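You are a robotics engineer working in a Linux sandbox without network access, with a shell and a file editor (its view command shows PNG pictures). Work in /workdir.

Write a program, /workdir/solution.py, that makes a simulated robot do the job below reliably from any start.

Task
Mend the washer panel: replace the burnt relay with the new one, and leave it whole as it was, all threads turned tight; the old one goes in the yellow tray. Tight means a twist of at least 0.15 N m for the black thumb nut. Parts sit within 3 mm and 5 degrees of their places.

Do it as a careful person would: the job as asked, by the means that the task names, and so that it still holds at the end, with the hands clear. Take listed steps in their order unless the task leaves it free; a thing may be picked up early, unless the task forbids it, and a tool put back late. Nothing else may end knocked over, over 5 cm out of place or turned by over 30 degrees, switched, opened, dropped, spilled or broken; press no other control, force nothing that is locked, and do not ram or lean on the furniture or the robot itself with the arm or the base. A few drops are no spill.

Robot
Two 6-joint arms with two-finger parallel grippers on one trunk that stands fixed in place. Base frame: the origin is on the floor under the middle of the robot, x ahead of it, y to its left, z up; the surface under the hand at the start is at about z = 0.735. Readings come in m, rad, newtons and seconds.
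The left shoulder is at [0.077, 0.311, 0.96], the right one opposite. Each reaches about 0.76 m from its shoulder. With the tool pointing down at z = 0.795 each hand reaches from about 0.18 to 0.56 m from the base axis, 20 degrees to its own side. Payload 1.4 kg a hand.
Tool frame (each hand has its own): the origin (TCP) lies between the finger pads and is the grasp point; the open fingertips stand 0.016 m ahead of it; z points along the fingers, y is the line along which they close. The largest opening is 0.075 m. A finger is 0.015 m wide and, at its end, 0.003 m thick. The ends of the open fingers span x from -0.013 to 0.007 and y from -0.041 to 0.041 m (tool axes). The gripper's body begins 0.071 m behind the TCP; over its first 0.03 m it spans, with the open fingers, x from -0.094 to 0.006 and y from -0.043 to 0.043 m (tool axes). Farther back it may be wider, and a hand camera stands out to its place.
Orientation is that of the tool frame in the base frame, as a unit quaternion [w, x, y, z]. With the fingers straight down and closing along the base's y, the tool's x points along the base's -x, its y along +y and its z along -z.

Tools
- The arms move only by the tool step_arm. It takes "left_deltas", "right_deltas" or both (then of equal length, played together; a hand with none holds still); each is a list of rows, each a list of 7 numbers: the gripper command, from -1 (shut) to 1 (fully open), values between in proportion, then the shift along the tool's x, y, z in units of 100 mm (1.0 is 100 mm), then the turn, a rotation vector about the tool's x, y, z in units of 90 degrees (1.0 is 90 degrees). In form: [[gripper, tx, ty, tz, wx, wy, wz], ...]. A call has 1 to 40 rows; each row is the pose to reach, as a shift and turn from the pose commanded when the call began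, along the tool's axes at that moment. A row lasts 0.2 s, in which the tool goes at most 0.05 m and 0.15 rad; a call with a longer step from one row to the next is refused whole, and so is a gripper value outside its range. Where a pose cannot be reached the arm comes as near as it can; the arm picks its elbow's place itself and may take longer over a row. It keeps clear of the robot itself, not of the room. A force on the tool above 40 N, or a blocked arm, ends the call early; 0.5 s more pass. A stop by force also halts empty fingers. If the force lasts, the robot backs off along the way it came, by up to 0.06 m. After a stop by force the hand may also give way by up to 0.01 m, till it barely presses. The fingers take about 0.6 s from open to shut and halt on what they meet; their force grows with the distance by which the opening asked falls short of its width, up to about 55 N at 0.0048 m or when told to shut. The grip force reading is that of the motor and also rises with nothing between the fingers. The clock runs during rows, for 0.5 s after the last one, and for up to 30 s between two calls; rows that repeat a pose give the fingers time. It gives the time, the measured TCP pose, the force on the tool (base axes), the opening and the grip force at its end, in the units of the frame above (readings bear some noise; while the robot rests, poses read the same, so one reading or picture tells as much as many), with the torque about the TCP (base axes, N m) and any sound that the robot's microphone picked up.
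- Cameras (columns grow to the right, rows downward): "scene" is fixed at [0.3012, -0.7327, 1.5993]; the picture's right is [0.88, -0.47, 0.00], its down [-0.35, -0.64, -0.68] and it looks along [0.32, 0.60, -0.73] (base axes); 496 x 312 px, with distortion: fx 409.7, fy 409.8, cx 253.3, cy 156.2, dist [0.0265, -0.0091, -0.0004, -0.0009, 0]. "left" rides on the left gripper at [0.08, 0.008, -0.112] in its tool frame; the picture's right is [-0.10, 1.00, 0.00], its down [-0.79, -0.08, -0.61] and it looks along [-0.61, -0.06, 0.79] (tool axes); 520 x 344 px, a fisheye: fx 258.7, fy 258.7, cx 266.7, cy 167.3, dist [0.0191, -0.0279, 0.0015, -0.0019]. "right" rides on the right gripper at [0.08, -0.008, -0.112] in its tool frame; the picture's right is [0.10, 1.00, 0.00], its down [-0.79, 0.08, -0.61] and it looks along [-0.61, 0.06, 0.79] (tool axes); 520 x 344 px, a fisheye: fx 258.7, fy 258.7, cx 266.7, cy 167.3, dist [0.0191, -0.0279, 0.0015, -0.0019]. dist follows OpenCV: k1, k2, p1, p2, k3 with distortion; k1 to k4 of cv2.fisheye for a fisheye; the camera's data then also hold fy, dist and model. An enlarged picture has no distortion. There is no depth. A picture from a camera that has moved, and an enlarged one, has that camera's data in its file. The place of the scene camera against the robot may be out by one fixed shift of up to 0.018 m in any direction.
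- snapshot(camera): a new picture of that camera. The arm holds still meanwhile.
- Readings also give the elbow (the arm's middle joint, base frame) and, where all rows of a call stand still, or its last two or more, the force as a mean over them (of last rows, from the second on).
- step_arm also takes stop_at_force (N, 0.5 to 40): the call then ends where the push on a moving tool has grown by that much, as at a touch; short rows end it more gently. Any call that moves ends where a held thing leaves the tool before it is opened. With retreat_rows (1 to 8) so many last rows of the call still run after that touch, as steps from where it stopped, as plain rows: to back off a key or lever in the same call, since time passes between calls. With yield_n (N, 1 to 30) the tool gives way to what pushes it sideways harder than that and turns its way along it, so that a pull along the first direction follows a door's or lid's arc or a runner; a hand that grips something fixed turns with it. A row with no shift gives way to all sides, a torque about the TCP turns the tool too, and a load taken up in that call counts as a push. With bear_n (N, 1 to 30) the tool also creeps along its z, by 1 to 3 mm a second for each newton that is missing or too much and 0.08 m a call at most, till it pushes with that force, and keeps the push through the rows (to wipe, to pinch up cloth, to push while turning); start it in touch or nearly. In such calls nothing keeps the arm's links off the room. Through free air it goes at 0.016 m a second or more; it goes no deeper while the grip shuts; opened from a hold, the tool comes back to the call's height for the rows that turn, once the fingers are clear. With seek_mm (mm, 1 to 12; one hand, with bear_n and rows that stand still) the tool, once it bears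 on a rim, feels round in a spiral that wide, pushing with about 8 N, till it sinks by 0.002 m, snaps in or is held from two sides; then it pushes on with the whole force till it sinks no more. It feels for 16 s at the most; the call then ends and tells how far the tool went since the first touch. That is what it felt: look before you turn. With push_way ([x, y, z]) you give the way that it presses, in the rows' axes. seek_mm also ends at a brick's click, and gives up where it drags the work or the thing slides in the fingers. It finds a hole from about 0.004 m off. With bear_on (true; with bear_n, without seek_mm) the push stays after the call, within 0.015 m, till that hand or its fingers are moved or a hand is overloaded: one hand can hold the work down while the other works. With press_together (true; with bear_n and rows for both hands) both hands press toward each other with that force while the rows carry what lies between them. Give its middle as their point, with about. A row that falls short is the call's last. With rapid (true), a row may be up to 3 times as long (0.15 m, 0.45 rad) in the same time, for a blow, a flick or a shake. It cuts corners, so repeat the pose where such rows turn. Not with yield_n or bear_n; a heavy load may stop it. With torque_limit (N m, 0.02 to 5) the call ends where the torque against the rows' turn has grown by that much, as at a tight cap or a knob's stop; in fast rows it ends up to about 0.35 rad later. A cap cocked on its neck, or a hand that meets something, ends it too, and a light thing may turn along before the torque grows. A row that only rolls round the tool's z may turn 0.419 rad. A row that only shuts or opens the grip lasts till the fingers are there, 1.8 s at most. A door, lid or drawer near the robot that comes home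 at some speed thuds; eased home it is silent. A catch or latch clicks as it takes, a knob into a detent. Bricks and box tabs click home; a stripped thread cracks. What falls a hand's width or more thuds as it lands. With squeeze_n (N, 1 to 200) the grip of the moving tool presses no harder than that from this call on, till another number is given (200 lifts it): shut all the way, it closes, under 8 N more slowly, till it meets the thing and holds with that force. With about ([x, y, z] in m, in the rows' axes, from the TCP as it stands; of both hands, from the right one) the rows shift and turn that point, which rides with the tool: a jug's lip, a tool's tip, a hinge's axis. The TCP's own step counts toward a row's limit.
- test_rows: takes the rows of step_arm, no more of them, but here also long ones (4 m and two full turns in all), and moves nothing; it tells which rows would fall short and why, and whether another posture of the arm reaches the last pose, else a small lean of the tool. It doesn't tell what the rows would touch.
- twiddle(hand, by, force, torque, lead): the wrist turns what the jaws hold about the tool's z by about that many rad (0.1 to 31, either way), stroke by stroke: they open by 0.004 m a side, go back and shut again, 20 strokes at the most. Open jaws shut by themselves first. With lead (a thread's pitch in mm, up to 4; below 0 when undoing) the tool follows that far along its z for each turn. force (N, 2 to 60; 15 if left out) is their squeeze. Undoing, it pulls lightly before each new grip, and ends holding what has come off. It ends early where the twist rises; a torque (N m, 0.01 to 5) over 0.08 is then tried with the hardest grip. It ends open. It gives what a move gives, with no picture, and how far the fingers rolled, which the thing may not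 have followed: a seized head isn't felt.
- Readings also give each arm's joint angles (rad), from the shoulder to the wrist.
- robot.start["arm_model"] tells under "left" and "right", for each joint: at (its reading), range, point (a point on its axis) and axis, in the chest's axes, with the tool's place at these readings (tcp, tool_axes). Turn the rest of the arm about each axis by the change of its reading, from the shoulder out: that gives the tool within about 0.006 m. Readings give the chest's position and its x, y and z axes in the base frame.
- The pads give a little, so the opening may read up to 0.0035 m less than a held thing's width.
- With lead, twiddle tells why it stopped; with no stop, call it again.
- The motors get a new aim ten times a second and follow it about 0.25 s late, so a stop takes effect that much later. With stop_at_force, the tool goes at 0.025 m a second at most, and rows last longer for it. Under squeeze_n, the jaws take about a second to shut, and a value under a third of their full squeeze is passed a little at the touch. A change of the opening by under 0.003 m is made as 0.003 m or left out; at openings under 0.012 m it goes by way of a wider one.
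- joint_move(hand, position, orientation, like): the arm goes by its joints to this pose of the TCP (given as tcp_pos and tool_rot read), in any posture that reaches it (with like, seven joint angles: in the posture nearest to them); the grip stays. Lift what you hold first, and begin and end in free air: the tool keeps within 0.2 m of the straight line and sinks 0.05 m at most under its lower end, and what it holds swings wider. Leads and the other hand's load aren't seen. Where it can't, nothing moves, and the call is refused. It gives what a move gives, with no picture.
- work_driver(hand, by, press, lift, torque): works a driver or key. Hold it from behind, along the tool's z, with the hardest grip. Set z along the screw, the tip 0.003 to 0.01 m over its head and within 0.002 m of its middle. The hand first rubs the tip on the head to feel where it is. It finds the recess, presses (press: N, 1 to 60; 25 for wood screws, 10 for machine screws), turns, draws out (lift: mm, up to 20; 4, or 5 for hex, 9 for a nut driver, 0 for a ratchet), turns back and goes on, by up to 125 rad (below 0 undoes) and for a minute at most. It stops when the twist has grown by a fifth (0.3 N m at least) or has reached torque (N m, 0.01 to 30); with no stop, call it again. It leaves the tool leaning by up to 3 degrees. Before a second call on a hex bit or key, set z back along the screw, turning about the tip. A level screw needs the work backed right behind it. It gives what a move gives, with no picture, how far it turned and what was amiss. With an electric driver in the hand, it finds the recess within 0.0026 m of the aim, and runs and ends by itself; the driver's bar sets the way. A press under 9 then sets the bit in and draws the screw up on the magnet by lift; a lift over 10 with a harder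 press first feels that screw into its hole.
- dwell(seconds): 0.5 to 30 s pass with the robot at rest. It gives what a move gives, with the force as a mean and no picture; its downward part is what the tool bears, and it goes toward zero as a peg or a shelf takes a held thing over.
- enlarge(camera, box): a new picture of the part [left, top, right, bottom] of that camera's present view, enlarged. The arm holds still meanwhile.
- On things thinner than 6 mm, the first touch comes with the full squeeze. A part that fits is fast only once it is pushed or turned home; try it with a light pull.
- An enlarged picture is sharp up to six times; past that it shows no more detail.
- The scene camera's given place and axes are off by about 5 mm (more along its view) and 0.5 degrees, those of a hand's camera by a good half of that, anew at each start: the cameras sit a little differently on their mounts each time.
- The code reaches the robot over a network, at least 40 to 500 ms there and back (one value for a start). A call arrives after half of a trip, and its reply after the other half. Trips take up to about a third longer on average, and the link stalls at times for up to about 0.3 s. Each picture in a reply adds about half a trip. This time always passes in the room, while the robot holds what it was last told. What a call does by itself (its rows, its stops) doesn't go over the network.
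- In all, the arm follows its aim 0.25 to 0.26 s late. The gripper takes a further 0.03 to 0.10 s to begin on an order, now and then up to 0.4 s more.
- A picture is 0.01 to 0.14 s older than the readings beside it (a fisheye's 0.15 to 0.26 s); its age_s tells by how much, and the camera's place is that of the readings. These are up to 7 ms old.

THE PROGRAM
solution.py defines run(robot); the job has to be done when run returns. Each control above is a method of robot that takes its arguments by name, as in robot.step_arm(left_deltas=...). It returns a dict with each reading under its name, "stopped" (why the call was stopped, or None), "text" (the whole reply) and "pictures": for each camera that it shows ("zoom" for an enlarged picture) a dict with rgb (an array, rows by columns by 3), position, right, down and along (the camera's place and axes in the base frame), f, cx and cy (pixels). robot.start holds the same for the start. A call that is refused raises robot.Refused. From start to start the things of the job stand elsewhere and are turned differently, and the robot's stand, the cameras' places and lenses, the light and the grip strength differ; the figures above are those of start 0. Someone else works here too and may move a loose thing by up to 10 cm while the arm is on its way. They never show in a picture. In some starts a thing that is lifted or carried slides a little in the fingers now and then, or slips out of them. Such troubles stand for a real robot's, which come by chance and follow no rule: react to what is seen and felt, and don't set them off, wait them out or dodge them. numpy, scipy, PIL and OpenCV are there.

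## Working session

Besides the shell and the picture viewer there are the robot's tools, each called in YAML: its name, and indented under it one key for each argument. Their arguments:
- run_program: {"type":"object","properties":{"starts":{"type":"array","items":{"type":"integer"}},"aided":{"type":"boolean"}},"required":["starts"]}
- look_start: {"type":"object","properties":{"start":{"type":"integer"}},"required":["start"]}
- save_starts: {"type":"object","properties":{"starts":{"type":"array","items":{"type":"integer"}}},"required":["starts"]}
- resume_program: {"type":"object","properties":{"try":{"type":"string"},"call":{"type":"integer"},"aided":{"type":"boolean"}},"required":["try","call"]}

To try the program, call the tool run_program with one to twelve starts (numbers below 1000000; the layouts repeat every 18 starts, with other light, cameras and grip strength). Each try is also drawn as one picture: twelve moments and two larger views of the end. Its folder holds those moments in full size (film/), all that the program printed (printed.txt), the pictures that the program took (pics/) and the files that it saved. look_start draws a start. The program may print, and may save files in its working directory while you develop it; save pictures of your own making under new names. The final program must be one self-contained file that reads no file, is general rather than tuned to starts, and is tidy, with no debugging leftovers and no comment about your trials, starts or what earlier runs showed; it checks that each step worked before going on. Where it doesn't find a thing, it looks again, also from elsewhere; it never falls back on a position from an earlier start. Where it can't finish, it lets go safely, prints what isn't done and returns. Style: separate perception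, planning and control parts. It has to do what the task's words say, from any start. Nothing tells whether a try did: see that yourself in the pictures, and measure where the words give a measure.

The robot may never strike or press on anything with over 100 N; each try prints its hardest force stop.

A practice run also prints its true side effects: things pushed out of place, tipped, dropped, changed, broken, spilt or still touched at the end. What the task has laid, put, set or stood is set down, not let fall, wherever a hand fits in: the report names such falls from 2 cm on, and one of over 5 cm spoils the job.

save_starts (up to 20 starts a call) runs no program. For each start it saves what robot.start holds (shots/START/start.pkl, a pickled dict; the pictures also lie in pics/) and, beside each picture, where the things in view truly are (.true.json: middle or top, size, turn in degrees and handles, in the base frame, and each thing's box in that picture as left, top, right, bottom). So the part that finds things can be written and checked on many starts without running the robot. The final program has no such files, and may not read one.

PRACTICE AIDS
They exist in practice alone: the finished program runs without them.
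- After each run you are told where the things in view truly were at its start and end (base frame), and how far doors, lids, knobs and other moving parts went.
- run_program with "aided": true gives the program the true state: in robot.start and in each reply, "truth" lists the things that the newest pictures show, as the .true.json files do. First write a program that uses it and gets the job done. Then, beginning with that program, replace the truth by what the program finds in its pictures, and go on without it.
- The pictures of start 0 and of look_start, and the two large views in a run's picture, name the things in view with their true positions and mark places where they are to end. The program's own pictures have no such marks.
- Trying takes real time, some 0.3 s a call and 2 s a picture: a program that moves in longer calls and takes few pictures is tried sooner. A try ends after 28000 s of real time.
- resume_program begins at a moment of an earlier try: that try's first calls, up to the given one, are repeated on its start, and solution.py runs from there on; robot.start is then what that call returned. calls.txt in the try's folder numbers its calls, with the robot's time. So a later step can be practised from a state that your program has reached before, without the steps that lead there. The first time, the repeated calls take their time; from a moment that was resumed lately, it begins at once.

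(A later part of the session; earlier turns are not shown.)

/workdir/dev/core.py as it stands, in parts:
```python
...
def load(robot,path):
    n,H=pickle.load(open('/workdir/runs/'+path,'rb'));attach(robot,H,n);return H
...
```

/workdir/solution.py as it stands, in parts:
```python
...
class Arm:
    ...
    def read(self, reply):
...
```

run_program:
  starts: [252,256,258,259,260,262,263,264,265,266,268,269]
  aided: false

```text
start 252: the program ran to its end; ended at 1513 s after 587 calls; force stops 0; side effects: none; picture: runs/047_start252/film.png
truly, at the start (base frame, m): white fascia middle [0.53, -0.015, 0.768], turned -90.0 degrees; new relay middle [0.541, 0.235, 0.758], turned 57.0 degrees; black thumb nut middle [0.53, 0.107, 0.787], turned -90.0 degrees; black thumb nut middle [0.53, -0.137, 0.787], turned -90.0 degrees; programme knob middle [0.53, -0.081, 0.789], turned -90.0 degrees; scrap top [0.569, -0.229, 0.748], turned 34.0 degrees; blue t-shirt middle [0.576, 0.467, 0.781], its own corners (two of the hem, then the upper outer ends) [[0.619, 0.565, 0.737], [0.6, 0.533, 0.736], [0.536, 0.564, 0.766], [0.55, 0.563, 0.739]], the middle of its top edge [0.555, 0.408, 0.814], 12% lying open; control panel housing middle [0.53, -0.015, 0.768], turned -90.0 degrees; panel kit board middle [0.53, -0.015, 0.743], turned -90.0 degrees; yellow tray middle [0.569, -0.229, 0.755], turned 34.0 degrees
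truly, at the end (base frame, m): white fascia middle [0.532, -0.015, 0.768], turned -90.0 degrees; black thumb nut middle [0.532, 0.107, 0.787], turned -114.0 degrees; black thumb nut middle [0.531, -0.137, 0.787], turned -105.0 degrees; programme knob middle [0.531, -0.081, 0.789], turned -90.0 degrees; burnt relay middle [0.574, -0.227, 0.756], turned -90.0 degrees; scrap top [0.57, -0.229, 0.748], turned 34.0 degrees; blue t-shirt middle [0.576, 0.467, 0.781], its own corners (two of the hem, then the upper outer ends) [[0.619, 0.565, 0.737], [0.6, 0.533, 0.736], [0.536, 0.564, 0.766], [0.55, 0.563, 0.739]], the middle of its top edge [0.555, 0.408, 0.814], 12% lying open; yellow tray middle [0.57, -0.229, 0.755], turned 34.0 degrees; yellow towel middle [0.559, -0.487, 0.759], its own corners [[0.577, -0.403, 0.738], [0.633, -0.493, 0.74], [0.591, -0.637, 0.748], [0.582, -0.422, 0.775]], 24% lying open; control panel housing middle [0.531, -0.015, 0.768], turned -90.0 degrees; panel kit board middle [0.531, -0.015, 0.743], turned -90.0 degrees
The panel is mended.

start 256: the program ran to its end; ended at 1284 s after 561 calls; force stops 0; side effects: none; picture: runs/047_start256/film.png
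truly, at the start (base frame, m): white fascia middle [0.48, 0.085, 0.768], turned -90.0 degrees; new relay middle [0.404, 0.365, 0.752], turned -145.0 degrees; black thumb nut middle [0.48, 0.207, 0.787], turned -90.0 degrees; black thumb nut middle [0.48, -0.037, 0.787], turned -90.0 degrees; programme knob middle [0.48, 0.019, 0.789], turned -90.0 degrees; scrap top [0.48, -0.17, 0.748], turned -90.0 degrees; yellow tray middle [0.48, -0.17, 0.755], turned -90.0 degrees; control panel housing middle [0.48, 0.085, 0.768], turned -90.0 degrees; panel kit board middle [0.48, 0.085, 0.743], turned -90.0 degrees; yellow towel middle [0.509, -0.387, 0.759], its own corners [[0.527, -0.303, 0.738], [0.583, -0.393, 0.74], [0.541, -0.537, 0.748], [0.532, -0.322, 0.775]], 24% lying open; blue t-shirt middle [0.526, 0.567, 0.781], its own corners (two of the hem, then the upper outer ends) [[0.569, 0.665, 0.737], [0.55, 0.633, 0.736], [0.486, 0.664, 0.766], [0.5, 0.663, 0.739]], the middle of its top edge [0.505, 0.508, 0.814], 12% lying open; control panel leaflet middle [0.734, -0.169, 0.868], turned -78.0 degrees
truly, at the end (base frame, m): white fascia middle [0.481, 0.085, 0.768], turned -90.0 degrees; new relay middle [0.481, 0.167, 0.763], turned -90.0 degrees; black thumb nut middle [0.482, 0.207, 0.787], turned -106.0 degrees; black thumb nut middle [0.48, -0.037, 0.787], turned -104.0 degrees; programme knob middle [0.481, 0.019, 0.789], turned -90.0 degrees; burnt relay middle [0.481, -0.17, 0.756], turned -91.0 degrees; scrap top [0.481, -0.17, 0.748], turned -90.0 degrees; yellow towel middle [0.509, -0.387, 0.759], its own corners [[0.527, -0.303, 0.738], [0.583, -0.393, 0.74], [0.541, -0.537, 0.748], [0.532, -0.322, 0.775]], 24% lying open; yellow tray middle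 [0.481, -0.17, 0.755], turned -90.0 degrees; blue t-shirt middle [0.526, 0.567, 0.781], its own corners (two of the hem, then the upper outer ends) [[0.569, 0.665, 0.737], [0.55, 0.633, 0.736], [0.486, 0.664, 0.766], [0.5, 0.663, 0.739]], the middle of its top edge [0.505, 0.508, 0.814], 12% lying open; control panel housing middle [0.481, 0.085, 0.768], turned -90.0 degrees; panel kit board middle [0.481, 0.085, 0.743], turned -90.0 degrees; insulating tape middle [0.6, -0.64, 0.969], turned 0.0 degrees
The panel is mended.

start 258: the program ran to its end; ended at 1211 s after 511 calls; force stops 0; side effects: none; picture: runs/047_start258/film.png
truly, at the start (base frame, m): white fascia middle [0.48, -0.065, 0.768], turned -90.0 degrees; new relay middle [0.495, 0.252, 0.752], turned 178.0 degrees; black thumb nut middle [0.48, 0.057, 0.787], turned -90.0 degrees; black thumb nut middle [0.48, -0.187, 0.787], turned -90.0 degrees; programme knob middle [0.48, -0.131, 0.789], turned -90.0 degrees; scrap top [0.48, -0.32, 0.748], turned -90.0 degrees; yellow tray middle [0.48, -0.32, 0.755], turned -90.0 degrees; control panel housing middle [0.48, -0.065, 0.768], turned -90.0 degrees; panel kit board middle [0.48, -0.065, 0.743], turned -90.0 degrees; blue t-shirt middle [0.526, 0.417, 0.781], its own corners (two of the hem, then the upper outer ends) [[0.569, 0.515, 0.737], [0.55, 0.483, 0.736], [0.486, 0.514, 0.766], [0.5, 0.513, 0.739]], the middle of its top edge [0.505, 0.358, 0.814], 12% lying open; yellow towel middle [0.509, -0.537, 0.759], its own corners [[0.527, -0.453, 0.738], [0.583, -0.543, 0.74], [0.541, -0.687, 0.748], [0.532, -0.472, 0.775]], 24% lying open
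truly, at the end (base frame, m): white fascia middle [0.482, -0.066, 0.768], turned -90.0 degrees; new relay middle [0.482, 0.017, 0.763], turned -90.0 degrees; black thumb nut middle [0.482, 0.057, 0.787], turned -104.0 degrees; black thumb nut middle [0.481, -0.187, 0.787], turned -110.0 degrees; programme knob middle [0.481, -0.131, 0.789], turned -90.0 degrees; burnt relay middle [0.483, -0.32, 0.756], turned -90.0 degrees; scrap top [0.481, -0.32, 0.748], turned -90.0 degrees; yellow tray middle [0.481, -0.32, 0.755], turned -90.0 degrees; blue t-shirt middle [0.526, 0.417, 0.781], its own corners (two of the hem, then the upper outer ends) [[0.569, 0.515, 0.737], [0.55, 0.483, 0.736], [0.486, 0.514, 0.766], [0.5, 0.513, 0.739]], the middle of its top edge [0.505, 0.358, 0.814], 12% lying open; yellow towel middle [0.509, -0.537, 0.759], its own corners [[0.527, -0.453, 0.738], [0.583, -0.543, 0.74], [0.541, -0.687, 0.748], [0.532, -0.472, 0.775]], 24% lying open; control panel housing middle [0.481, -0.065, 0.768], turned -90.0 degrees; panel kit board middle [0.481, -0.065, 0.743], turned -90.0 degrees
The panel is mended.

start 259: the program ran to its end; ended at 1312 s after 519 calls; force stops 0; side effects: none; picture: runs/047_start259/film.png
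truly, at the start (base frame, m): white fascia middle [0.48, -0.065, 0.768], turned -90.0 degrees; new relay middle [0.512, 0.205, 0.752], turned 0.0 degrees; black thumb nut middle [0.48, 0.057, 0.787], turned -90.0 degrees; black thumb nut middle [0.48, -0.187, 0.787], turned -90.0 degrees; programme knob middle [0.48, -0.131, 0.789], turned -90.0 degrees; scrap top [0.48, -0.32, 0.748], turned -90.0 degrees; blue t-shirt middle [0.526, 0.417, 0.781], its own corners (two of the hem, then the upper outer ends) [[0.569, 0.515, 0.737], [0.55, 0.483, 0.736], [0.486, 0.514, 0.766], [0.5, 0.513, 0.739]], the middle of its top edge [0.505, 0.358, 0.814], 12% lying open; control panel housing middle [0.48, -0.065, 0.768], turned -90.0 degrees; panel kit board middle [0.48, -0.065, 0.743], turned -90.0 degrees; yellow tray middle [0.48, -0.32, 0.755], turned -90.0 degrees
truly, at the end (base frame, m): white fascia middle [0.482, -0.065, 0.768], turned -90.0 degrees; black thumb nut middle [0.482, 0.057, 0.787], turned -106.0 degrees; black thumb nut middle [0.481, -0.187, 0.787], turned -110.0 degrees; programme knob middle [0.481, -0.131, 0.789], turned -90.0 degrees; burnt relay middle [0.484, -0.32, 0.756], turned -91.0 degrees; scrap top [0.481, -0.32, 0.748], turned -90.0 degrees; yellow tray middle [0.481, -0.32, 0.755], turned -90.0 degrees; blue t-shirt middle [0.526, 0.417, 0.781], its own corners (two of the hem, then the upper outer ends) [[0.569, 0.515, 0.737], [0.55, 0.483, 0.736], [0.486, 0.514, 0.766], [0.5, 0.513, 0.739]], the middle of its top edge [0.505, 0.358, 0.814], 12% lying open; yellow towel middle [0.509, -0.537, 0.759], its own corners [[0.527, -0.453, 0.738], [0.583, -0.543, 0.74], [0.541, -0.687, 0.748], [0.532, -0.472, 0.775]], 24% lying open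; control panel housing middle [0.481, -0.065, 0.768], turned -90.0 degrees; panel kit board middle [0.481, -0.065, 0.743], turned -90.0 degrees; control panel leaflet middle [0.764, -0.296, 0.868], turned -80.0 degrees
The panel is mended.

start 260: the program ran to its end; ended at 1289 s after 567 calls; force stops 0; side effects: none; picture: runs/047_start260/film.png
truly, at the start (base frame, m): white fascia middle [0.48, 0.035, 0.768], turned -90.0 degrees; new relay middle [0.475, 0.36, 0.752], turned -125.0 degrees; black thumb nut middle [0.48, 0.157, 0.787], turned -90.0 degrees; black thumb nut middle [0.48, -0.087, 0.787], turned -90.0 degrees; programme knob middle [0.48, -0.031, 0.789], turned -90.0 degrees; scrap top [0.501, -0.181, 0.748], turned 95.0 degrees; blue t-shirt middle [0.526, 0.517, 0.781], its own corners (two of the hem, then the upper outer ends) [[0.569, 0.615, 0.737], [0.55, 0.583, 0.736], [0.486, 0.614, 0.766], [0.5, 0.613, 0.739]], the middle of its top edge [0.505, 0.458, 0.814], 12% lying open; yellow towel middle [0.509, -0.437, 0.759], its own corners [[0.527, -0.353, 0.738], [0.583, -0.443, 0.74], [0.541, -0.587, 0.748], [0.532, -0.372, 0.775]], 24% lying open; insulating tape middle [0.6, -0.69, 0.969], turned 0.0 degrees; yellow tray middle [0.501, -0.181, 0.755], turned 95.0 degrees
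truly, at the end (base frame, m): white fascia middle [0.482, 0.036, 0.768], turned -90.0 degrees; new relay middle [0.482, 0.117, 0.763], turned -90.0 degrees; black thumb nut middle [0.482, 0.157, 0.787], turned -106.0 degrees; black thumb nut middle [0.481, -0.087, 0.787], turned -110.0 degrees; programme knob middle [0.481, -0.031, 0.789], turned -90.0 degrees; burnt relay middle [0.506, -0.18, 0.756], turned -90.0 degrees; scrap top [0.503, -0.181, 0.748], turned 95.0 degrees; yellow towel middle [0.509, -0.437, 0.759], its own corners [[0.527, -0.353, 0.738], [0.583, -0.443, 0.74], [0.541, -0.587, 0.748], [0.532, -0.372, 0.775]], 24% lying open; yellow tray middle [0.503, -0.181, 0.755], turned 95.0 degrees; blue t-shirt middle [0.526, 0.517, 0.781], its own corners (two of the hem, then the upper outer ends) [[0.569, 0.615, 0.737], [0.55, 0.583, 0.736], [0.486, 0.614, 0.766], [0.5, 0.613, 0.739]], the middle of its top edge [0.505, 0.458, 0.814], 12% lying open; control panel housing middle [0.481, 0.035, 0.768], turned -90.0 degrees; panel kit board middle [0.481, 0.035, 0.743], turned -90.0 degrees
Trouble: the new relay does not snap in
The panel is mended.

start 262: the program ran to its end; ended at 1367 s after 567 calls; force stops 0; side effects: none; picture: runs/047_start262/film.png
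truly, at the start (base frame, m): white fascia middle [0.53, 0.085, 0.768], turned -90.0 degrees; new relay middle [0.48, 0.356, 0.752], turned 45.0 degrees; black thumb nut middle [0.53, 0.207, 0.787], turned -90.0 degrees; black thumb nut middle [0.53, -0.037, 0.787], turned -90.0 degrees; programme knob middle [0.53, 0.019, 0.789], turned -90.0 degrees; scrap top [0.526, -0.127, 0.748], turned -71.0 degrees; control panel housing middle [0.53, 0.085, 0.768], turned -90.0 degrees; panel kit board middle [0.53, 0.085, 0.743], turned -90.0 degrees; yellow tray middle [0.526, -0.127, 0.755], turned -71.0 degrees
truly, at the end (base frame, m): white fascia middle [0.532, 0.084, 0.768], turned -90.0 degrees; new relay middle [0.531, 0.167, 0.763], turned -90.0 degrees; black thumb nut middle [0.531, 0.207, 0.787], turned -117.0 degrees; black thumb nut middle [0.53, -0.037, 0.787], turned -73.0 degrees; programme knob middle [0.531, 0.019, 0.789], turned -89.0 degrees; burnt relay middle [0.531, -0.126, 0.756], turned -90.0 degrees; scrap top [0.526, -0.128, 0.748], turned -71.0 degrees; yellow towel middle [0.559, -0.387, 0.759], its own corners [[0.577, -0.303, 0.738], [0.633, -0.393, 0.74], [0.591, -0.537, 0.748], [0.582, -0.322, 0.775]], 24% lying open; yellow tray middle [0.526, -0.128, 0.755], turned -71.0 degrees; control panel housing middle [0.531, 0.085, 0.768], turned -90.0 degrees; blue t-shirt middle [0.576, 0.567, 0.781], its own corners (two of the hem, then the upper outer ends) [[0.619, 0.665, 0.737], [0.6, 0.633, 0.736], [0.536, 0.664, 0.766], [0.55, 0.663, 0.739]], the middle of its top edge [0.555, 0.508, 0.814], 12% lying open; panel kit board middle [0.531, 0.084, 0.743], turned -90.0 degrees
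The panel is mended.

start 263: the program ran to its end; ended at 1336 s after 604 calls; force stops 0; side effects: none; picture: runs/047_start263/film.png
truly, at the start (base frame, m): white fascia middle [0.53, -0.015, 0.768], turned -90.0 degrees; new relay middle [0.432, 0.278, 0.743], turned -107.0 degrees; black thumb nut middle [0.53, 0.107, 0.787], turned -90.0 degrees; black thumb nut middle [0.53, -0.137, 0.787], turned -90.0 degrees; programme knob middle [0.53, -0.081, 0.789], turned -90.0 degrees; scrap top [0.546, -0.233, 0.748], turned -74.0 degrees; yellow towel middle [0.559, -0.487, 0.759], its own corners [[0.577, -0.403, 0.738], [0.633, -0.493, 0.74], [0.591, -0.637, 0.748], [0.582, -0.422, 0.775]], 24% lying open; control panel housing middle [0.53, -0.015, 0.768], turned -90.0 degrees; panel kit board middle [0.53, -0.015, 0.743], turned -90.0 degrees; yellow tray middle [0.546, -0.233, 0.755], turned -74.0 degrees
truly, at the end (base frame, m): white fascia middle [0.531, -0.016, 0.768], turned -90.0 degrees; new relay middle [0.531, 0.067, 0.763], turned -91.0 degrees; black thumb nut middle [0.532, 0.107, 0.787], turned -109.0 degrees; black thumb nut middle [0.53, -0.137, 0.787], turned -117.0 degrees; programme knob middle [0.53, -0.081, 0.789], turned -90.0 degrees; burnt relay middle [0.549, -0.23, 0.756], turned -90.0 degrees; scrap top [0.547, -0.233, 0.748], turned -74.0 degrees; yellow tray middle [0.547, -0.233, 0.755], turned -74.0 degrees; blue t-shirt middle [0.576, 0.467, 0.781], its own corners (two of the hem, then the upper outer ends) [[0.619, 0.565, 0.737], [0.6, 0.533, 0.736], [0.536, 0.564, 0.766], [0.55, 0.563, 0.739]], the middle of its top edge [0.555, 0.408, 0.814], 12% lying open; yellow towel middle [0.559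, -0.487, 0.759], its own corners [[0.577, -0.403, 0.738], [0.633, -0.493, 0.74], [0.591, -0.637, 0.748], [0.582, -0.422, 0.775]], 24% lying open; control panel housing middle [0.531, -0.015, 0.768], turned -90.0 degrees; panel kit board middle [0.531, -0.015, 0.743], turned -90.0 degrees
The panel is mended.

start 264: the program ran to its end; ended at 1261 s after 524 calls; force stops 0; side effects: none; picture: runs/047_start264/film.png
truly, at the start (base frame, m): white fascia middle [0.48, -0.015, 0.768], turned -90.0 degrees; new relay middle [0.385, 0.229, 0.743], turned 75.0 degrees; black thumb nut middle [0.48, 0.107, 0.787], turned -90.0 degrees; black thumb nut middle [0.48, -0.137, 0.787], turned -90.0 degrees; programme knob middle [0.48, -0.081, 0.789], turned -90.0 degrees; scrap top [0.458, -0.234, 0.748], turned 23.0 degrees; yellow tray middle [0.458, -0.234, 0.755], turned 23.0 degrees; blue t-shirt middle [0.526, 0.467, 0.781], its own corners (two of the hem, then the upper outer ends) [[0.569, 0.565, 0.737], [0.55, 0.533, 0.736], [0.486, 0.564, 0.766], [0.5, 0.563, 0.739]], the middle of its top edge [0.505, 0.408, 0.814], 12% lying open; control panel housing middle [0.48, -0.015, 0.768], turned -90.0 degrees; panel kit board middle [0.48, -0.015, 0.743], turned -90.0 degrees
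truly, at the end (base frame, m): white fascia middle [0.482, -0.016, 0.768], turned -90.0 degrees; new relay middle [0.481, 0.067, 0.763], turned -91.0 degrees; black thumb nut middle [0.482, 0.107, 0.787], turned -112.0 degrees; black thumb nut middle [0.48, -0.137, 0.787], turned -107.0 degrees; programme knob middle [0.481, -0.081, 0.789], turned -90.0 degrees; burnt relay middle [0.462, -0.237, 0.756], turned -82.0 degrees; scrap top [0.459, -0.234, 0.748], turned 23.0 degrees; yellow tray middle [0.459, -0.234, 0.755], turned 23.0 degrees; blue t-shirt middle [0.526, 0.467, 0.781], its own corners (two of the hem, then the upper outer ends) [[0.569, 0.565, 0.737], [0.55, 0.533, 0.736], [0.486, 0.564, 0.766], [0.5, 0.563, 0.739]], the middle of its top edge [0.505, 0.408, 0.814], 12% lying open; yellow towel middle [0.509, -0.487, 0.759], its own corners [[0.527, -0.403, 0.738], [0.583, -0.493, 0.74], [0.541, -0.637, 0.748], [0.532, -0.422, 0.775]], 24% lying open; control panel housing middle [0.481, -0.015, 0.768], turned -90.0 degrees; panel kit board middle [0.481, -0.016, 0.743], turned -90.0 degrees
The panel is mended.

start 265: the program ran to its end; ended at 1220 s after 541 calls; force stops 0; side effects: none; picture: runs/047_start265/film.png
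truly, at the start (base frame, m): white fascia middle [0.53, -0.015, 0.768], turned -90.0 degrees; new relay middle [0.481, 0.233, 0.752], turned -97.0 degrees; black thumb nut middle [0.53, 0.107, 0.787], turned -90.0 degrees; black thumb nut middle [0.53, -0.137, 0.787], turned -90.0 degrees; scrap top [0.528, -0.221, 0.748], turned 10.0 degrees; yellow tray middle [0.528, -0.221, 0.755], turned 10.0 degrees; control panel housing middle [0.53, -0.015, 0.768], turned -90.0 degrees; panel kit board middle [0.53, -0.015, 0.743], turned -90.0 degrees; yellow towel middle [0.559, -0.487, 0.759], its own corners [[0.577, -0.403, 0.738], [0.633, -0.493, 0.74], [0.591, -0.637, 0.748], [0.582, -0.422, 0.775]], 24% lying open
truly, at the end (base frame, m): white fascia middle [0.531, -0.015, 0.768], turned -90.0 degrees; new relay middle [0.531, 0.067, 0.763], turned -90.0 degrees; black thumb nut middle [0.532, 0.107, 0.787], turned -101.0 degrees; black thumb nut middle [0.53, -0.137, 0.787], turned -107.0 degrees; programme knob middle [0.531, -0.081, 0.789], turned -90.0 degrees; burnt relay middle [0.532, -0.222, 0.756], turned -90.0 degrees; scrap top [0.529, -0.221, 0.748], turned 10.0 degrees; yellow tray middle [0.529, -0.221, 0.755], turned 10.0 degrees; blue t-shirt middle [0.576, 0.467, 0.781], its own corners (two of the hem, then the upper outer ends) [[0.619, 0.565, 0.737], [0.6, 0.533, 0.736], [0.536, 0.564, 0.766], [0.55, 0.563, 0.739]], the middle of its top edge [0.555, 0.408, 0.814], 12% lying open; yellow towel middle [0.559, -0.487, 0.759], its own corners [[0.577, -0.403, 0.738], [0.633, -0.493, 0.74], [0.591, -0.637, 0.748], [0.582, -0.422, 0.775]], 24% lying open; control panel housing middle [0.531, -0.015, 0.768], turned -90.0 degrees; panel kit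 board middle [0.531, -0.015, 0.743], turned -90.0 degrees
The panel is mended.

start 266: the program ran to its end; ended at 1110 s after 503 calls; force stops 0; side effects: none; picture: runs/047_start266/film.png
truly, at the start (base frame, m): white fascia middle [0.48, 0.035, 0.768], turned -90.0 degrees; new relay middle [0.503, 0.323, 0.752], turned -29.0 degrees; black thumb nut middle [0.48, 0.157, 0.787], turned -90.0 degrees; black thumb nut middle [0.48, -0.087, 0.787], turned -90.0 degrees; programme knob middle [0.48, -0.031, 0.789], turned -90.0 degrees; scrap top [0.455, -0.177, 0.748], turned 126.0 degrees; control panel housing middle [0.48, 0.035, 0.768], turned -90.0 degrees; yellow towel middle [0.509, -0.437, 0.759], its own corners [[0.527, -0.353, 0.738], [0.583, -0.443, 0.74], [0.541, -0.587, 0.748], [0.532, -0.372, 0.775]], 24% lying open; panel kit board middle [0.48, 0.035, 0.743], turned -90.0 degrees; yellow tray middle [0.455, -0.177, 0.755], turned 126.0 degrees; blue t-shirt middle [0.526, 0.517, 0.781], its own corners (two of the hem, then the upper outer ends) [[0.569, 0.615, 0.737], [0.55, 0.583, 0.736], [0.486, 0.614, 0.766], [0.5, 0.613, 0.739]], the middle of its top edge [0.505, 0.458, 0.814], 12% lying open; insulating tape middle [0.6, -0.69, 0.969], turned 0.0 degrees
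truly, at the end (base frame, m): white fascia middle [0.482, 0.035, 0.768], turned -90.0 degrees; black thumb nut middle [0.482, 0.157, 0.787], turned -104.0 degrees; black thumb nut middle [0.481, -0.087, 0.787], turned -106.0 degrees; programme knob middle [0.481, -0.031, 0.789], turned -90.0 degrees; burnt relay middle [0.457, -0.176, 0.756], turned -90.0 degrees; scrap top [0.456, -0.177, 0.748], turned 126.0 degrees; yellow towel middle [0.509, -0.437, 0.759], its own corners [[0.527, -0.353, 0.738], [0.583, -0.443, 0.74], [0.541, -0.587, 0.748], [0.532, -0.372, 0.775]], 24% lying open; yellow tray middle [0.456, -0.177, 0.755], turned 126.0 degrees; blue t-shirt middle [0.526, 0.517, 0.781], its own corners (two of the hem, then the upper outer ends) [[0.569, 0.615, 0.737], [0.55, 0.583, 0.736], [0.486, 0.614, 0.766], [0.5, 0.613, 0.739]], the middle of its top edge [0.505, 0.458, 0.814], 12% lying open; control panel housing middle [0.481, 0.035, 0.768], turned -90.0 degrees; panel kit board middle [0.481, 0.035, 0.743], turned -90.0 degrees
The panel is mended.

start 268: the program ran to its end; ended at 1146 s after 525 calls; force stops 0; side effects: none; picture: runs/047_start268/film.png
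truly, at the start (base frame, m): white fascia middle [0.48, 0.035, 0.768], turned -90.0 degrees; new relay middle [0.467, 0.314, 0.752], turned -174.0 degrees; black thumb nut middle [0.48, 0.157, 0.787], turned -90.0 degrees; black thumb nut middle [0.48, -0.087, 0.787], turned -90.0 degrees; programme knob middle [0.48, -0.031, 0.789], turned -90.0 degrees; scrap top [0.48, -0.22, 0.748], turned -90.0 degrees; yellow towel middle [0.509, -0.437, 0.759], its own corners [[0.527, -0.353, 0.738], [0.583, -0.443, 0.74], [0.541, -0.587, 0.748], [0.532, -0.372, 0.775]], 24% lying open; control panel housing middle [0.48, 0.035, 0.768], turned -90.0 degrees; panel kit board middle [0.48, 0.035, 0.743], turned -90.0 degrees; yellow tray middle [0.48, -0.22, 0.755], turned -90.0 degrees; insulating tape middle [0.6, -0.69, 0.969], turned 0.0 degrees
truly, at the end (base frame, m): white fascia middle [0.481, 0.036, 0.768], turned -90.0 degrees; new relay middle [0.482, 0.118, 0.763], turned -91.0 degrees; black thumb nut middle [0.482, 0.158, 0.787], turned -106.0 degrees; black thumb nut middle [0.48, -0.086, 0.787], turned -109.0 degrees; programme knob middle [0.481, -0.03, 0.789], turned -90.0 degrees; burnt relay middle [0.48, -0.221, 0.756], turned -90.0 degrees; scrap top [0.481, -0.22, 0.748], turned -90.0 degrees; yellow tray middle [0.481, -0.22, 0.755], turned -90.0 degrees; yellow towel middle [0.509, -0.437, 0.759], its own corners [[0.527, -0.353, 0.738], [0.583, -0.443, 0.74], [0.541, -0.587, 0.748], [0.532, -0.372, 0.775]], 24% lying open; blue t-shirt middle [0.526, 0.517, 0.781], its own corners (two of the hem, then the upper outer ends) [[0.569, 0.615, 0.737], [0.55, 0.583, 0.736], [0.486, 0.614, 0.766], [0.5, 0.613, 0.739]], the middle of its top edge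 [0.505, 0.458, 0.814], 12% lying open; control panel housing middle [0.481, 0.036, 0.768], turned -90.0 degrees; panel kit board middle [0.481, 0.035, 0.743], turned -90.0 degrees; control panel leaflet middle [0.732, -0.264, 0.868], turned -94.0 degrees
The panel is mended.

start 269: the program ran to its end; ended at 1365 s after 552 calls; force stops 0; side effects: none; picture: runs/047_start269/film.png
truly, at the start (base frame, m): white fascia middle [0.48, -0.015, 0.768], turned -90.0 degrees; new relay middle [0.367, 0.245, 0.743], turned 18.0 degrees; black thumb nut middle [0.48, 0.107, 0.787], turned -90.0 degrees; black thumb nut middle [0.48, -0.137, 0.787], turned -90.0 degrees; programme knob middle [0.48, -0.081, 0.789], turned -90.0 degrees; scrap top [0.48, -0.27, 0.748], turned -90.0 degrees; control panel housing middle [0.48, -0.015, 0.768], turned -90.0 degrees; panel kit board middle [0.48, -0.015, 0.743], turned -90.0 degrees; yellow tray middle [0.48, -0.27, 0.755], turned -90.0 degrees; blue t-shirt middle [0.526, 0.467, 0.781], its own corners (two of the hem, then the upper outer ends) [[0.569, 0.565, 0.737], [0.55, 0.533, 0.736], [0.486, 0.564, 0.766], [0.5, 0.563, 0.739]], the middle of its top edge [0.505, 0.408, 0.814], 12% lying open
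truly, at the end (base frame, m): white fascia middle [0.482, -0.016, 0.768], turned -90.0 degrees; new relay middle [0.481, 0.067, 0.763], turned -91.0 degrees; black thumb nut middle [0.482, 0.107, 0.787], turned -117.0 degrees; black thumb nut middle [0.48, -0.137, 0.787], turned -112.0 degrees; programme knob middle [0.481, -0.081, 0.789], turned -90.0 degrees; burnt relay middle [0.483, -0.27, 0.756], turned -90.0 degrees; scrap top [0.481, -0.271, 0.748], turned -90.0 degrees; yellow tray middle [0.481, -0.271, 0.755], turned -90.0 degrees; blue t-shirt middle [0.526, 0.467, 0.781], its own corners (two of the hem, then the upper outer ends) [[0.569, 0.565, 0.737], [0.55, 0.533, 0.736], [0.486, 0.564, 0.766], [0.5, 0.563, 0.739]], the middle of its top edge [0.505, 0.408, 0.814], 12% lying open; yellow towel middle [0.509, -0.487, 0.759], its own corners [[0.527, -0.403, 0.738], [0.583, -0.493, 0.74], [0.541, -0.637, 0.748], [0.532, -0.422, 0.775]], 24% lying open; control panel housing middle [0.481, -0.015, 0.768], turned -90.0 degrees; panel kit board middle [0.481, -0.016, 0.743], turned -90.0 degrees; control panel leaflet middle [0.706, -0.248, 0.868], turned -86.0 degrees
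The panel is mended.
```

```bash
cd /workdir; ls runs/047_start252 runs/047_start252/film; ls runs/047_start252/pics | wc -l; ls runs/047_start252/pics | tail -4; tail -5 runs/047_start252/calls.txt | cut -c1-400; cmp solution.py /tmp/solution_v5.py && cmp solution.py runs/047_start252/solution.py && echo same
```

```text
runs/047_start252:
calls.txt
film
film.png
pics
printed.txt
solution.py

runs/047_start252/film:
00_0s.png
01_45s.png
02_97s.png
03_151s.png
04_227s.png
05_361s.png
06_504s.png
07_775s.png
08_911s.png
09_1068s.png
10_1315s.png
11_1513s.png
240
645_zoom.json
645_zoom.png
646_zoom.json
646_zoom.png
583 1504.2 s step_arm
584 1505.7 s dwell
585 1506.2 s enlarge
586 1506.9 s enlarge
587 1513.1 s step_arm
same
```

View /workdir/runs/047_start260/film.png

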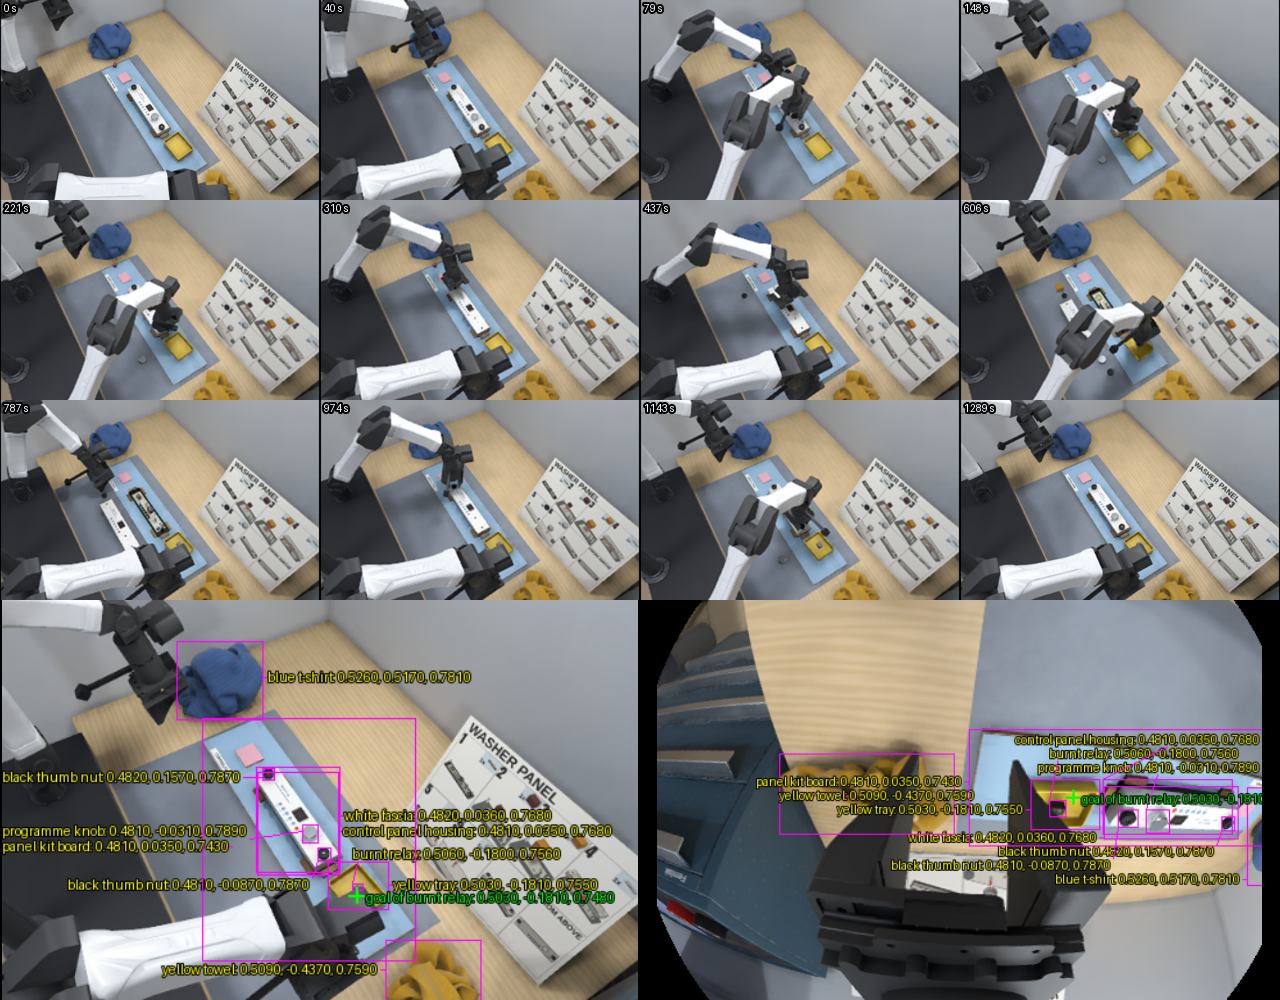

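```bash
cd /workdir; cat > /tmp/chk.py <<'E'
import cv2,glob,sys,numpy as np,json,os
rows=[]
for d in sorted(glob.glob(f'runs/{sys.argv[1]}_start*')):
    fs=sorted(glob.glob(d+'/pics/*_zoom.png'),key=lambda f:int(os.path.basename(f).split('_')[0]))
    ims=[cv2.imread(f) for f in fs];J=[json.load(open(f[:-3]+'json')) for f in fs]
    def amber(im):
        h=cv2.cvtColor(im[130:390,130:390],cv2.COLOR_BGR2HSV);return ((h[...,0]>12)&(h[...,0]<24)&(h[...,1]>170)&(h[...,2]>90)).mean()
    a=np.array([amber(i) for i in ims]);f=np.array([j['f'] if 'f' in j else j['fx'] for j in J])
    f70=np.isclose(f/f.min(),165/70,rtol=.02)      # the close-ups that check a part in its seat
    k=[i for i in range(len(fs)) if f70[i] and a[i]>.25][-1]
    r=[i for i in range(k) if f70[i] and a[i]<.1][-1]
    last=[i for i in range(len(fs)) if f70[i]][-1]
    t=[cv2.resize(ims[i],(260,260)) for i in (r,k)]
    cv2.putText(t[0],d[-3:],(4,20),0,.7,(0,255,0),2);rows.append(np.hstack(t))
while len(rows)%3: rows.append(rows[0]*0)
cv2.imwrite('/tmp/m.png',np.vstack([np.hstack(rows[i:i+3]) for i in range(0,len(rows),3)]))
E
python3 /tmp/chk.py 047
```

```text
Traceback (most recent call last):
  File "/tmp/chk.py", line 10, in <module>
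    k=[i for i in range(len(fs)) if f70[i] and a[i]>.25][-1]
      ~~~~~~~~~~~~~~~~~~~~~~~~~~~~~~~~~~~~~~~~~~~~~~~~~~^^^^
IndexError: list index out of range
```

View /tmp/m.png

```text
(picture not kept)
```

```bash
cd /workdir; rm -f /tmp/m.png; cat runs/047_start252/pics/646_zoom.json; echo; python3 - <<'E'
import cv2,glob,json,os,numpy as np
d='runs/047_start252'
fs=sorted(glob.glob(d+'/pics/*_zoom.png'),key=lambda f:int(os.path.basename(f).split('_')[0]))
print(len(fs),sum('enlarge' in l for l in open(d+'/calls.txt')),[os.path.basename(f) for f in glob.glob(d+'/pics/*.png') if 'zoom' not in f])
for f in fs[55:]:
    im=cv2.imread(f);j=json.load(open(f[:-3]+'json'));h=cv2.cvtColor(im[130:390,130:390],cv2.COLOR_BGR2HSV)
    print(os.path.basename(f)[:3],round(j['f']),round(((h[...,0]>12)&(h[...,0]<24)&(h[...,1]>170)&(h[...,2]>90)).mean(),2),end=' | ')
E
```

```text
{"position": [0.4266, -0.1132, 0.9154], "right": [-0.3152, 0.949, 0.0066], "down": [0.5832, 0.1883, 0.7901], "along": [0.7487, 0.2529, -0.6129], "f": 878.7, "cx": 266.5, "cy": 420.2, "age_s": 0.205}
117 117 ['000_scene.png', '000_left.png', '000_right.png']
333 329 0.0 | 334 1052 0.0 | 348 329 0.0 | 349 876 0.0 | 352 287 0.05 | 353 1183 0.56 | 361 329 0.07 | 362 1047 0.44 | 365 329 0.06 | 366 1047 0.42 | 372 329 0.05 | 373 1047 0.33 | 378 329 0.05 | 379 855 0.33 | 384 287 0.0 | 389 329 0.0 | 392 359 0.0 | 395 359 0.0 | 417 360 0.0 | 422 287 0.0 | 427 287 0.0 | 428 1397 0.0 | 433 329 0.0 | 434 1054 0.0 | 437 329 0.0 | 438 1054 0.0 | 449 329 0.0 | 450 1054 0.0 | 457 329 0.0 | 458 870 0.0 | 461 329 0.0 | 462 856 0.0 | 497 329 0.0 | 498 874 0.0 | 502 287 0.01 | 503 1494 0.0 | 509 329 0.01 | 510 1061 0.0 | 513 329 0.02 | 514 1061 0.0 | 541 329 0.02 | 542 1061 0.0 | 545 329 0.02 | 546 1061 0.0 | 552 329 0.02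 | 553 1061 0.0 | 558 329 0.01 | 559 881 0.0 | 562 329 0.0 | 563 866 0.0 | 598 329 0.0 | 599 874 0.0 | 602 283 0.0 | 603 1245 0.0 | 611 329 0.0 | 612 1059 0.0 | 616 329 0.0 | 617 1061 0.0 | 632 329 0.0 | 633 1061 0.0 | 645 329 0.0 | 646 879 0.0 | 
```

```bash
cd /workdir; sed -i 's|f70=np.isclose(f/f.min(),165/70,rtol=.02)|f70=(f>800)\&(f<960)\&(np.roll(f,1)>310)\&(np.roll(f,1)<345)|; s/a\[i\]>.25/a[i]>.15/; s/a\[i\]<.1\]/a[i]<.05]/' /tmp/chk.py; python3 /tmp/chk.py 047 && ls -la /tmp/m.png
```

```text
-rw-r--r-- 1 agent agent 2244198 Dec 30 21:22 /tmp/m.png
```

View /tmp/m.png

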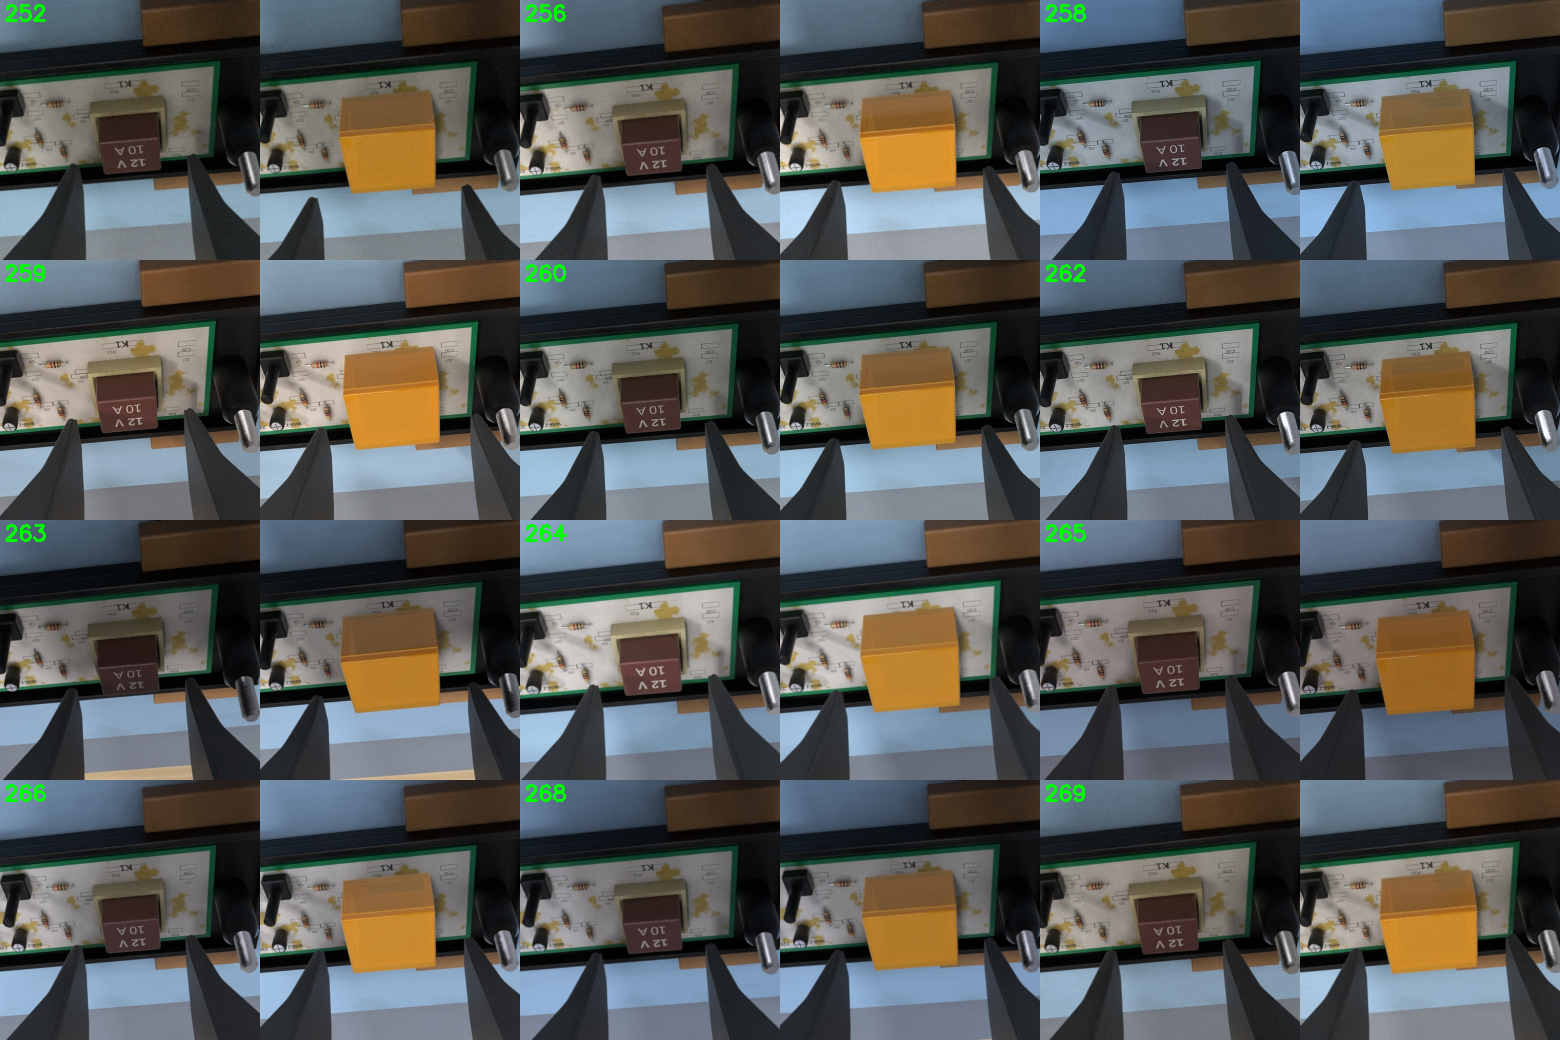

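```bash
cd /workdir; python3 - <<'E'
import cv2,glob,numpy as np,pickle,re
t=[]
for d in sorted(glob.glob('runs/047_start*')):
    im=cv2.imread(sorted(glob.glob(d+'/film/*.png'))[-1]);im=cv2.resize(im,(496,312));cv2.putText(im,d[-3:],(4,20),0,.7,(0,255,0),2);t.append(im)
cv2.imwrite('/tmp/end.png',np.vstack([np.hstack(t[i:i+3]) for i in range(0,12,3)]))
# torque readings about the stud while tightening (logged runs, same tightening code), less the reading once the hand has let go
for d in sorted(glob.glob('runs/046_start*')):
    txt=open(d+'/dev.txt').read();L={e['n']:e for e in pickle.load(open(d+'/log.pkl','rb'))};out=[]
    for m in re.finditer(r'\[(\d+)\] spin (\w+) nut[^\n]*\n \[(\d+)\] tighten \w+ nut True',txt):
        a,s,b=int(m[1]),m[2],int(m[3]);z=[L[n]['r'][s+'_torque'][2] for n in range(a+1,b+1)]
        out.append(f'{s} peak {np.abs(z).max():.2f} (free {z[-1]:+.2f})')
    print(d[-3:],*out)
E
diff <(sed -n '/def tighten/,/return twist/p' /tmp/solution_v4.py) <(sed -n '/def tighten/,/return twist/p' solution.py) && echo 'tighten unchanged'
grep -nE "open\(|pickle|truth|print\(|/workdir|/tmp|imwrite|sleep" solution.py; grep -niE "#.*(start [0-9]|trial|earlier run|debug|todo)" solution.py; sed -n 1,32p solution.py
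python3 - <<'E'
import ast,re
s=open('/workdir/solution.py').read();T=ast.parse(s)
names={n.name for n in ast.walk(T) if isinstance(n,(ast.FunctionDef,ast.ClassDef))}|{t.id for n in T.body if isinstance(n,ast.Assign) for x in n.targets for t in ast.walk(x) if isinstance(t,ast.Name)}
print('unused:',[n for n in names if len(re.findall(r'\b'+n+r'\b',s))<2],'longest line',max(map(len,s.splitlines())))
E
```

```text
234 left peak 0.48 (free +0.00) right peak 0.40 (free +0.01)
238 left peak 0.42 (free +0.01) right peak 0.42 (free +0.00)
240 left peak 0.41 (free +0.03) right peak 0.40 (free +0.00)
241 left peak 0.45 (free +0.00) right peak 0.40 (free +0.01)
244 left peak 0.45 (free -0.02) right peak 0.54 (free +0.01)
245 left peak 0.51 (free +0.01) right peak 0.39 (free -0.02)
247 left peak 0.46 (free +0.01) right peak 0.37 (free -0.02)
250 left peak 0.44 (free -0.01) right peak 0.42 (free -0.01)
251
tighten unchanged
512:def read_print(picture, T, turns, reach=6):
545:    legible = np.clip((read_print(picture, T, (0, np.pi))[0] - 0.5) / 0.6, -0.5, 0.5)
881:            legible, printed = read_print(view.pictures[0], view.board @ guess, np.arange(0, 360, 6) * DEG, 70)
2183:            print(f'Trouble: {trouble}')
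2204:            print('Not done: ' + '; '.join(name for name, *_ in steps[done:]) + '.')
2206:    print('The panel is mended.')
"""Mend the washer panel: take it apart, swap the relay and put it together again.

Places are in the kit board's frame: the origin lies on the bench under the middle of the
panel, x points away from the robot, y to its left and z up. The hand cameras give each
hand's true pose in that frame by matching the edges of a shape model of the kit.
"""
import copy
import functools
import itertools

import cv2
import numpy as np
from scipy.ndimage import gaussian_filter1d, maximum_filter
from scipy.signal import fftconvolve
from scipy.spatial import ConvexHull
from scipy.spatial.transform import Rotation

MM = 0.001
DEG = np.pi / 180
UP = np.array([0.0, 0.0, 1.0])


class Trouble(Exception):
    """A step did not work."""


# ======================================================================================
# Geometry
# ======================================================================================

def rotation(vector):
    return Rotation.from_rotvec(vector).as_matrix()
unused: [] longest line 120
```

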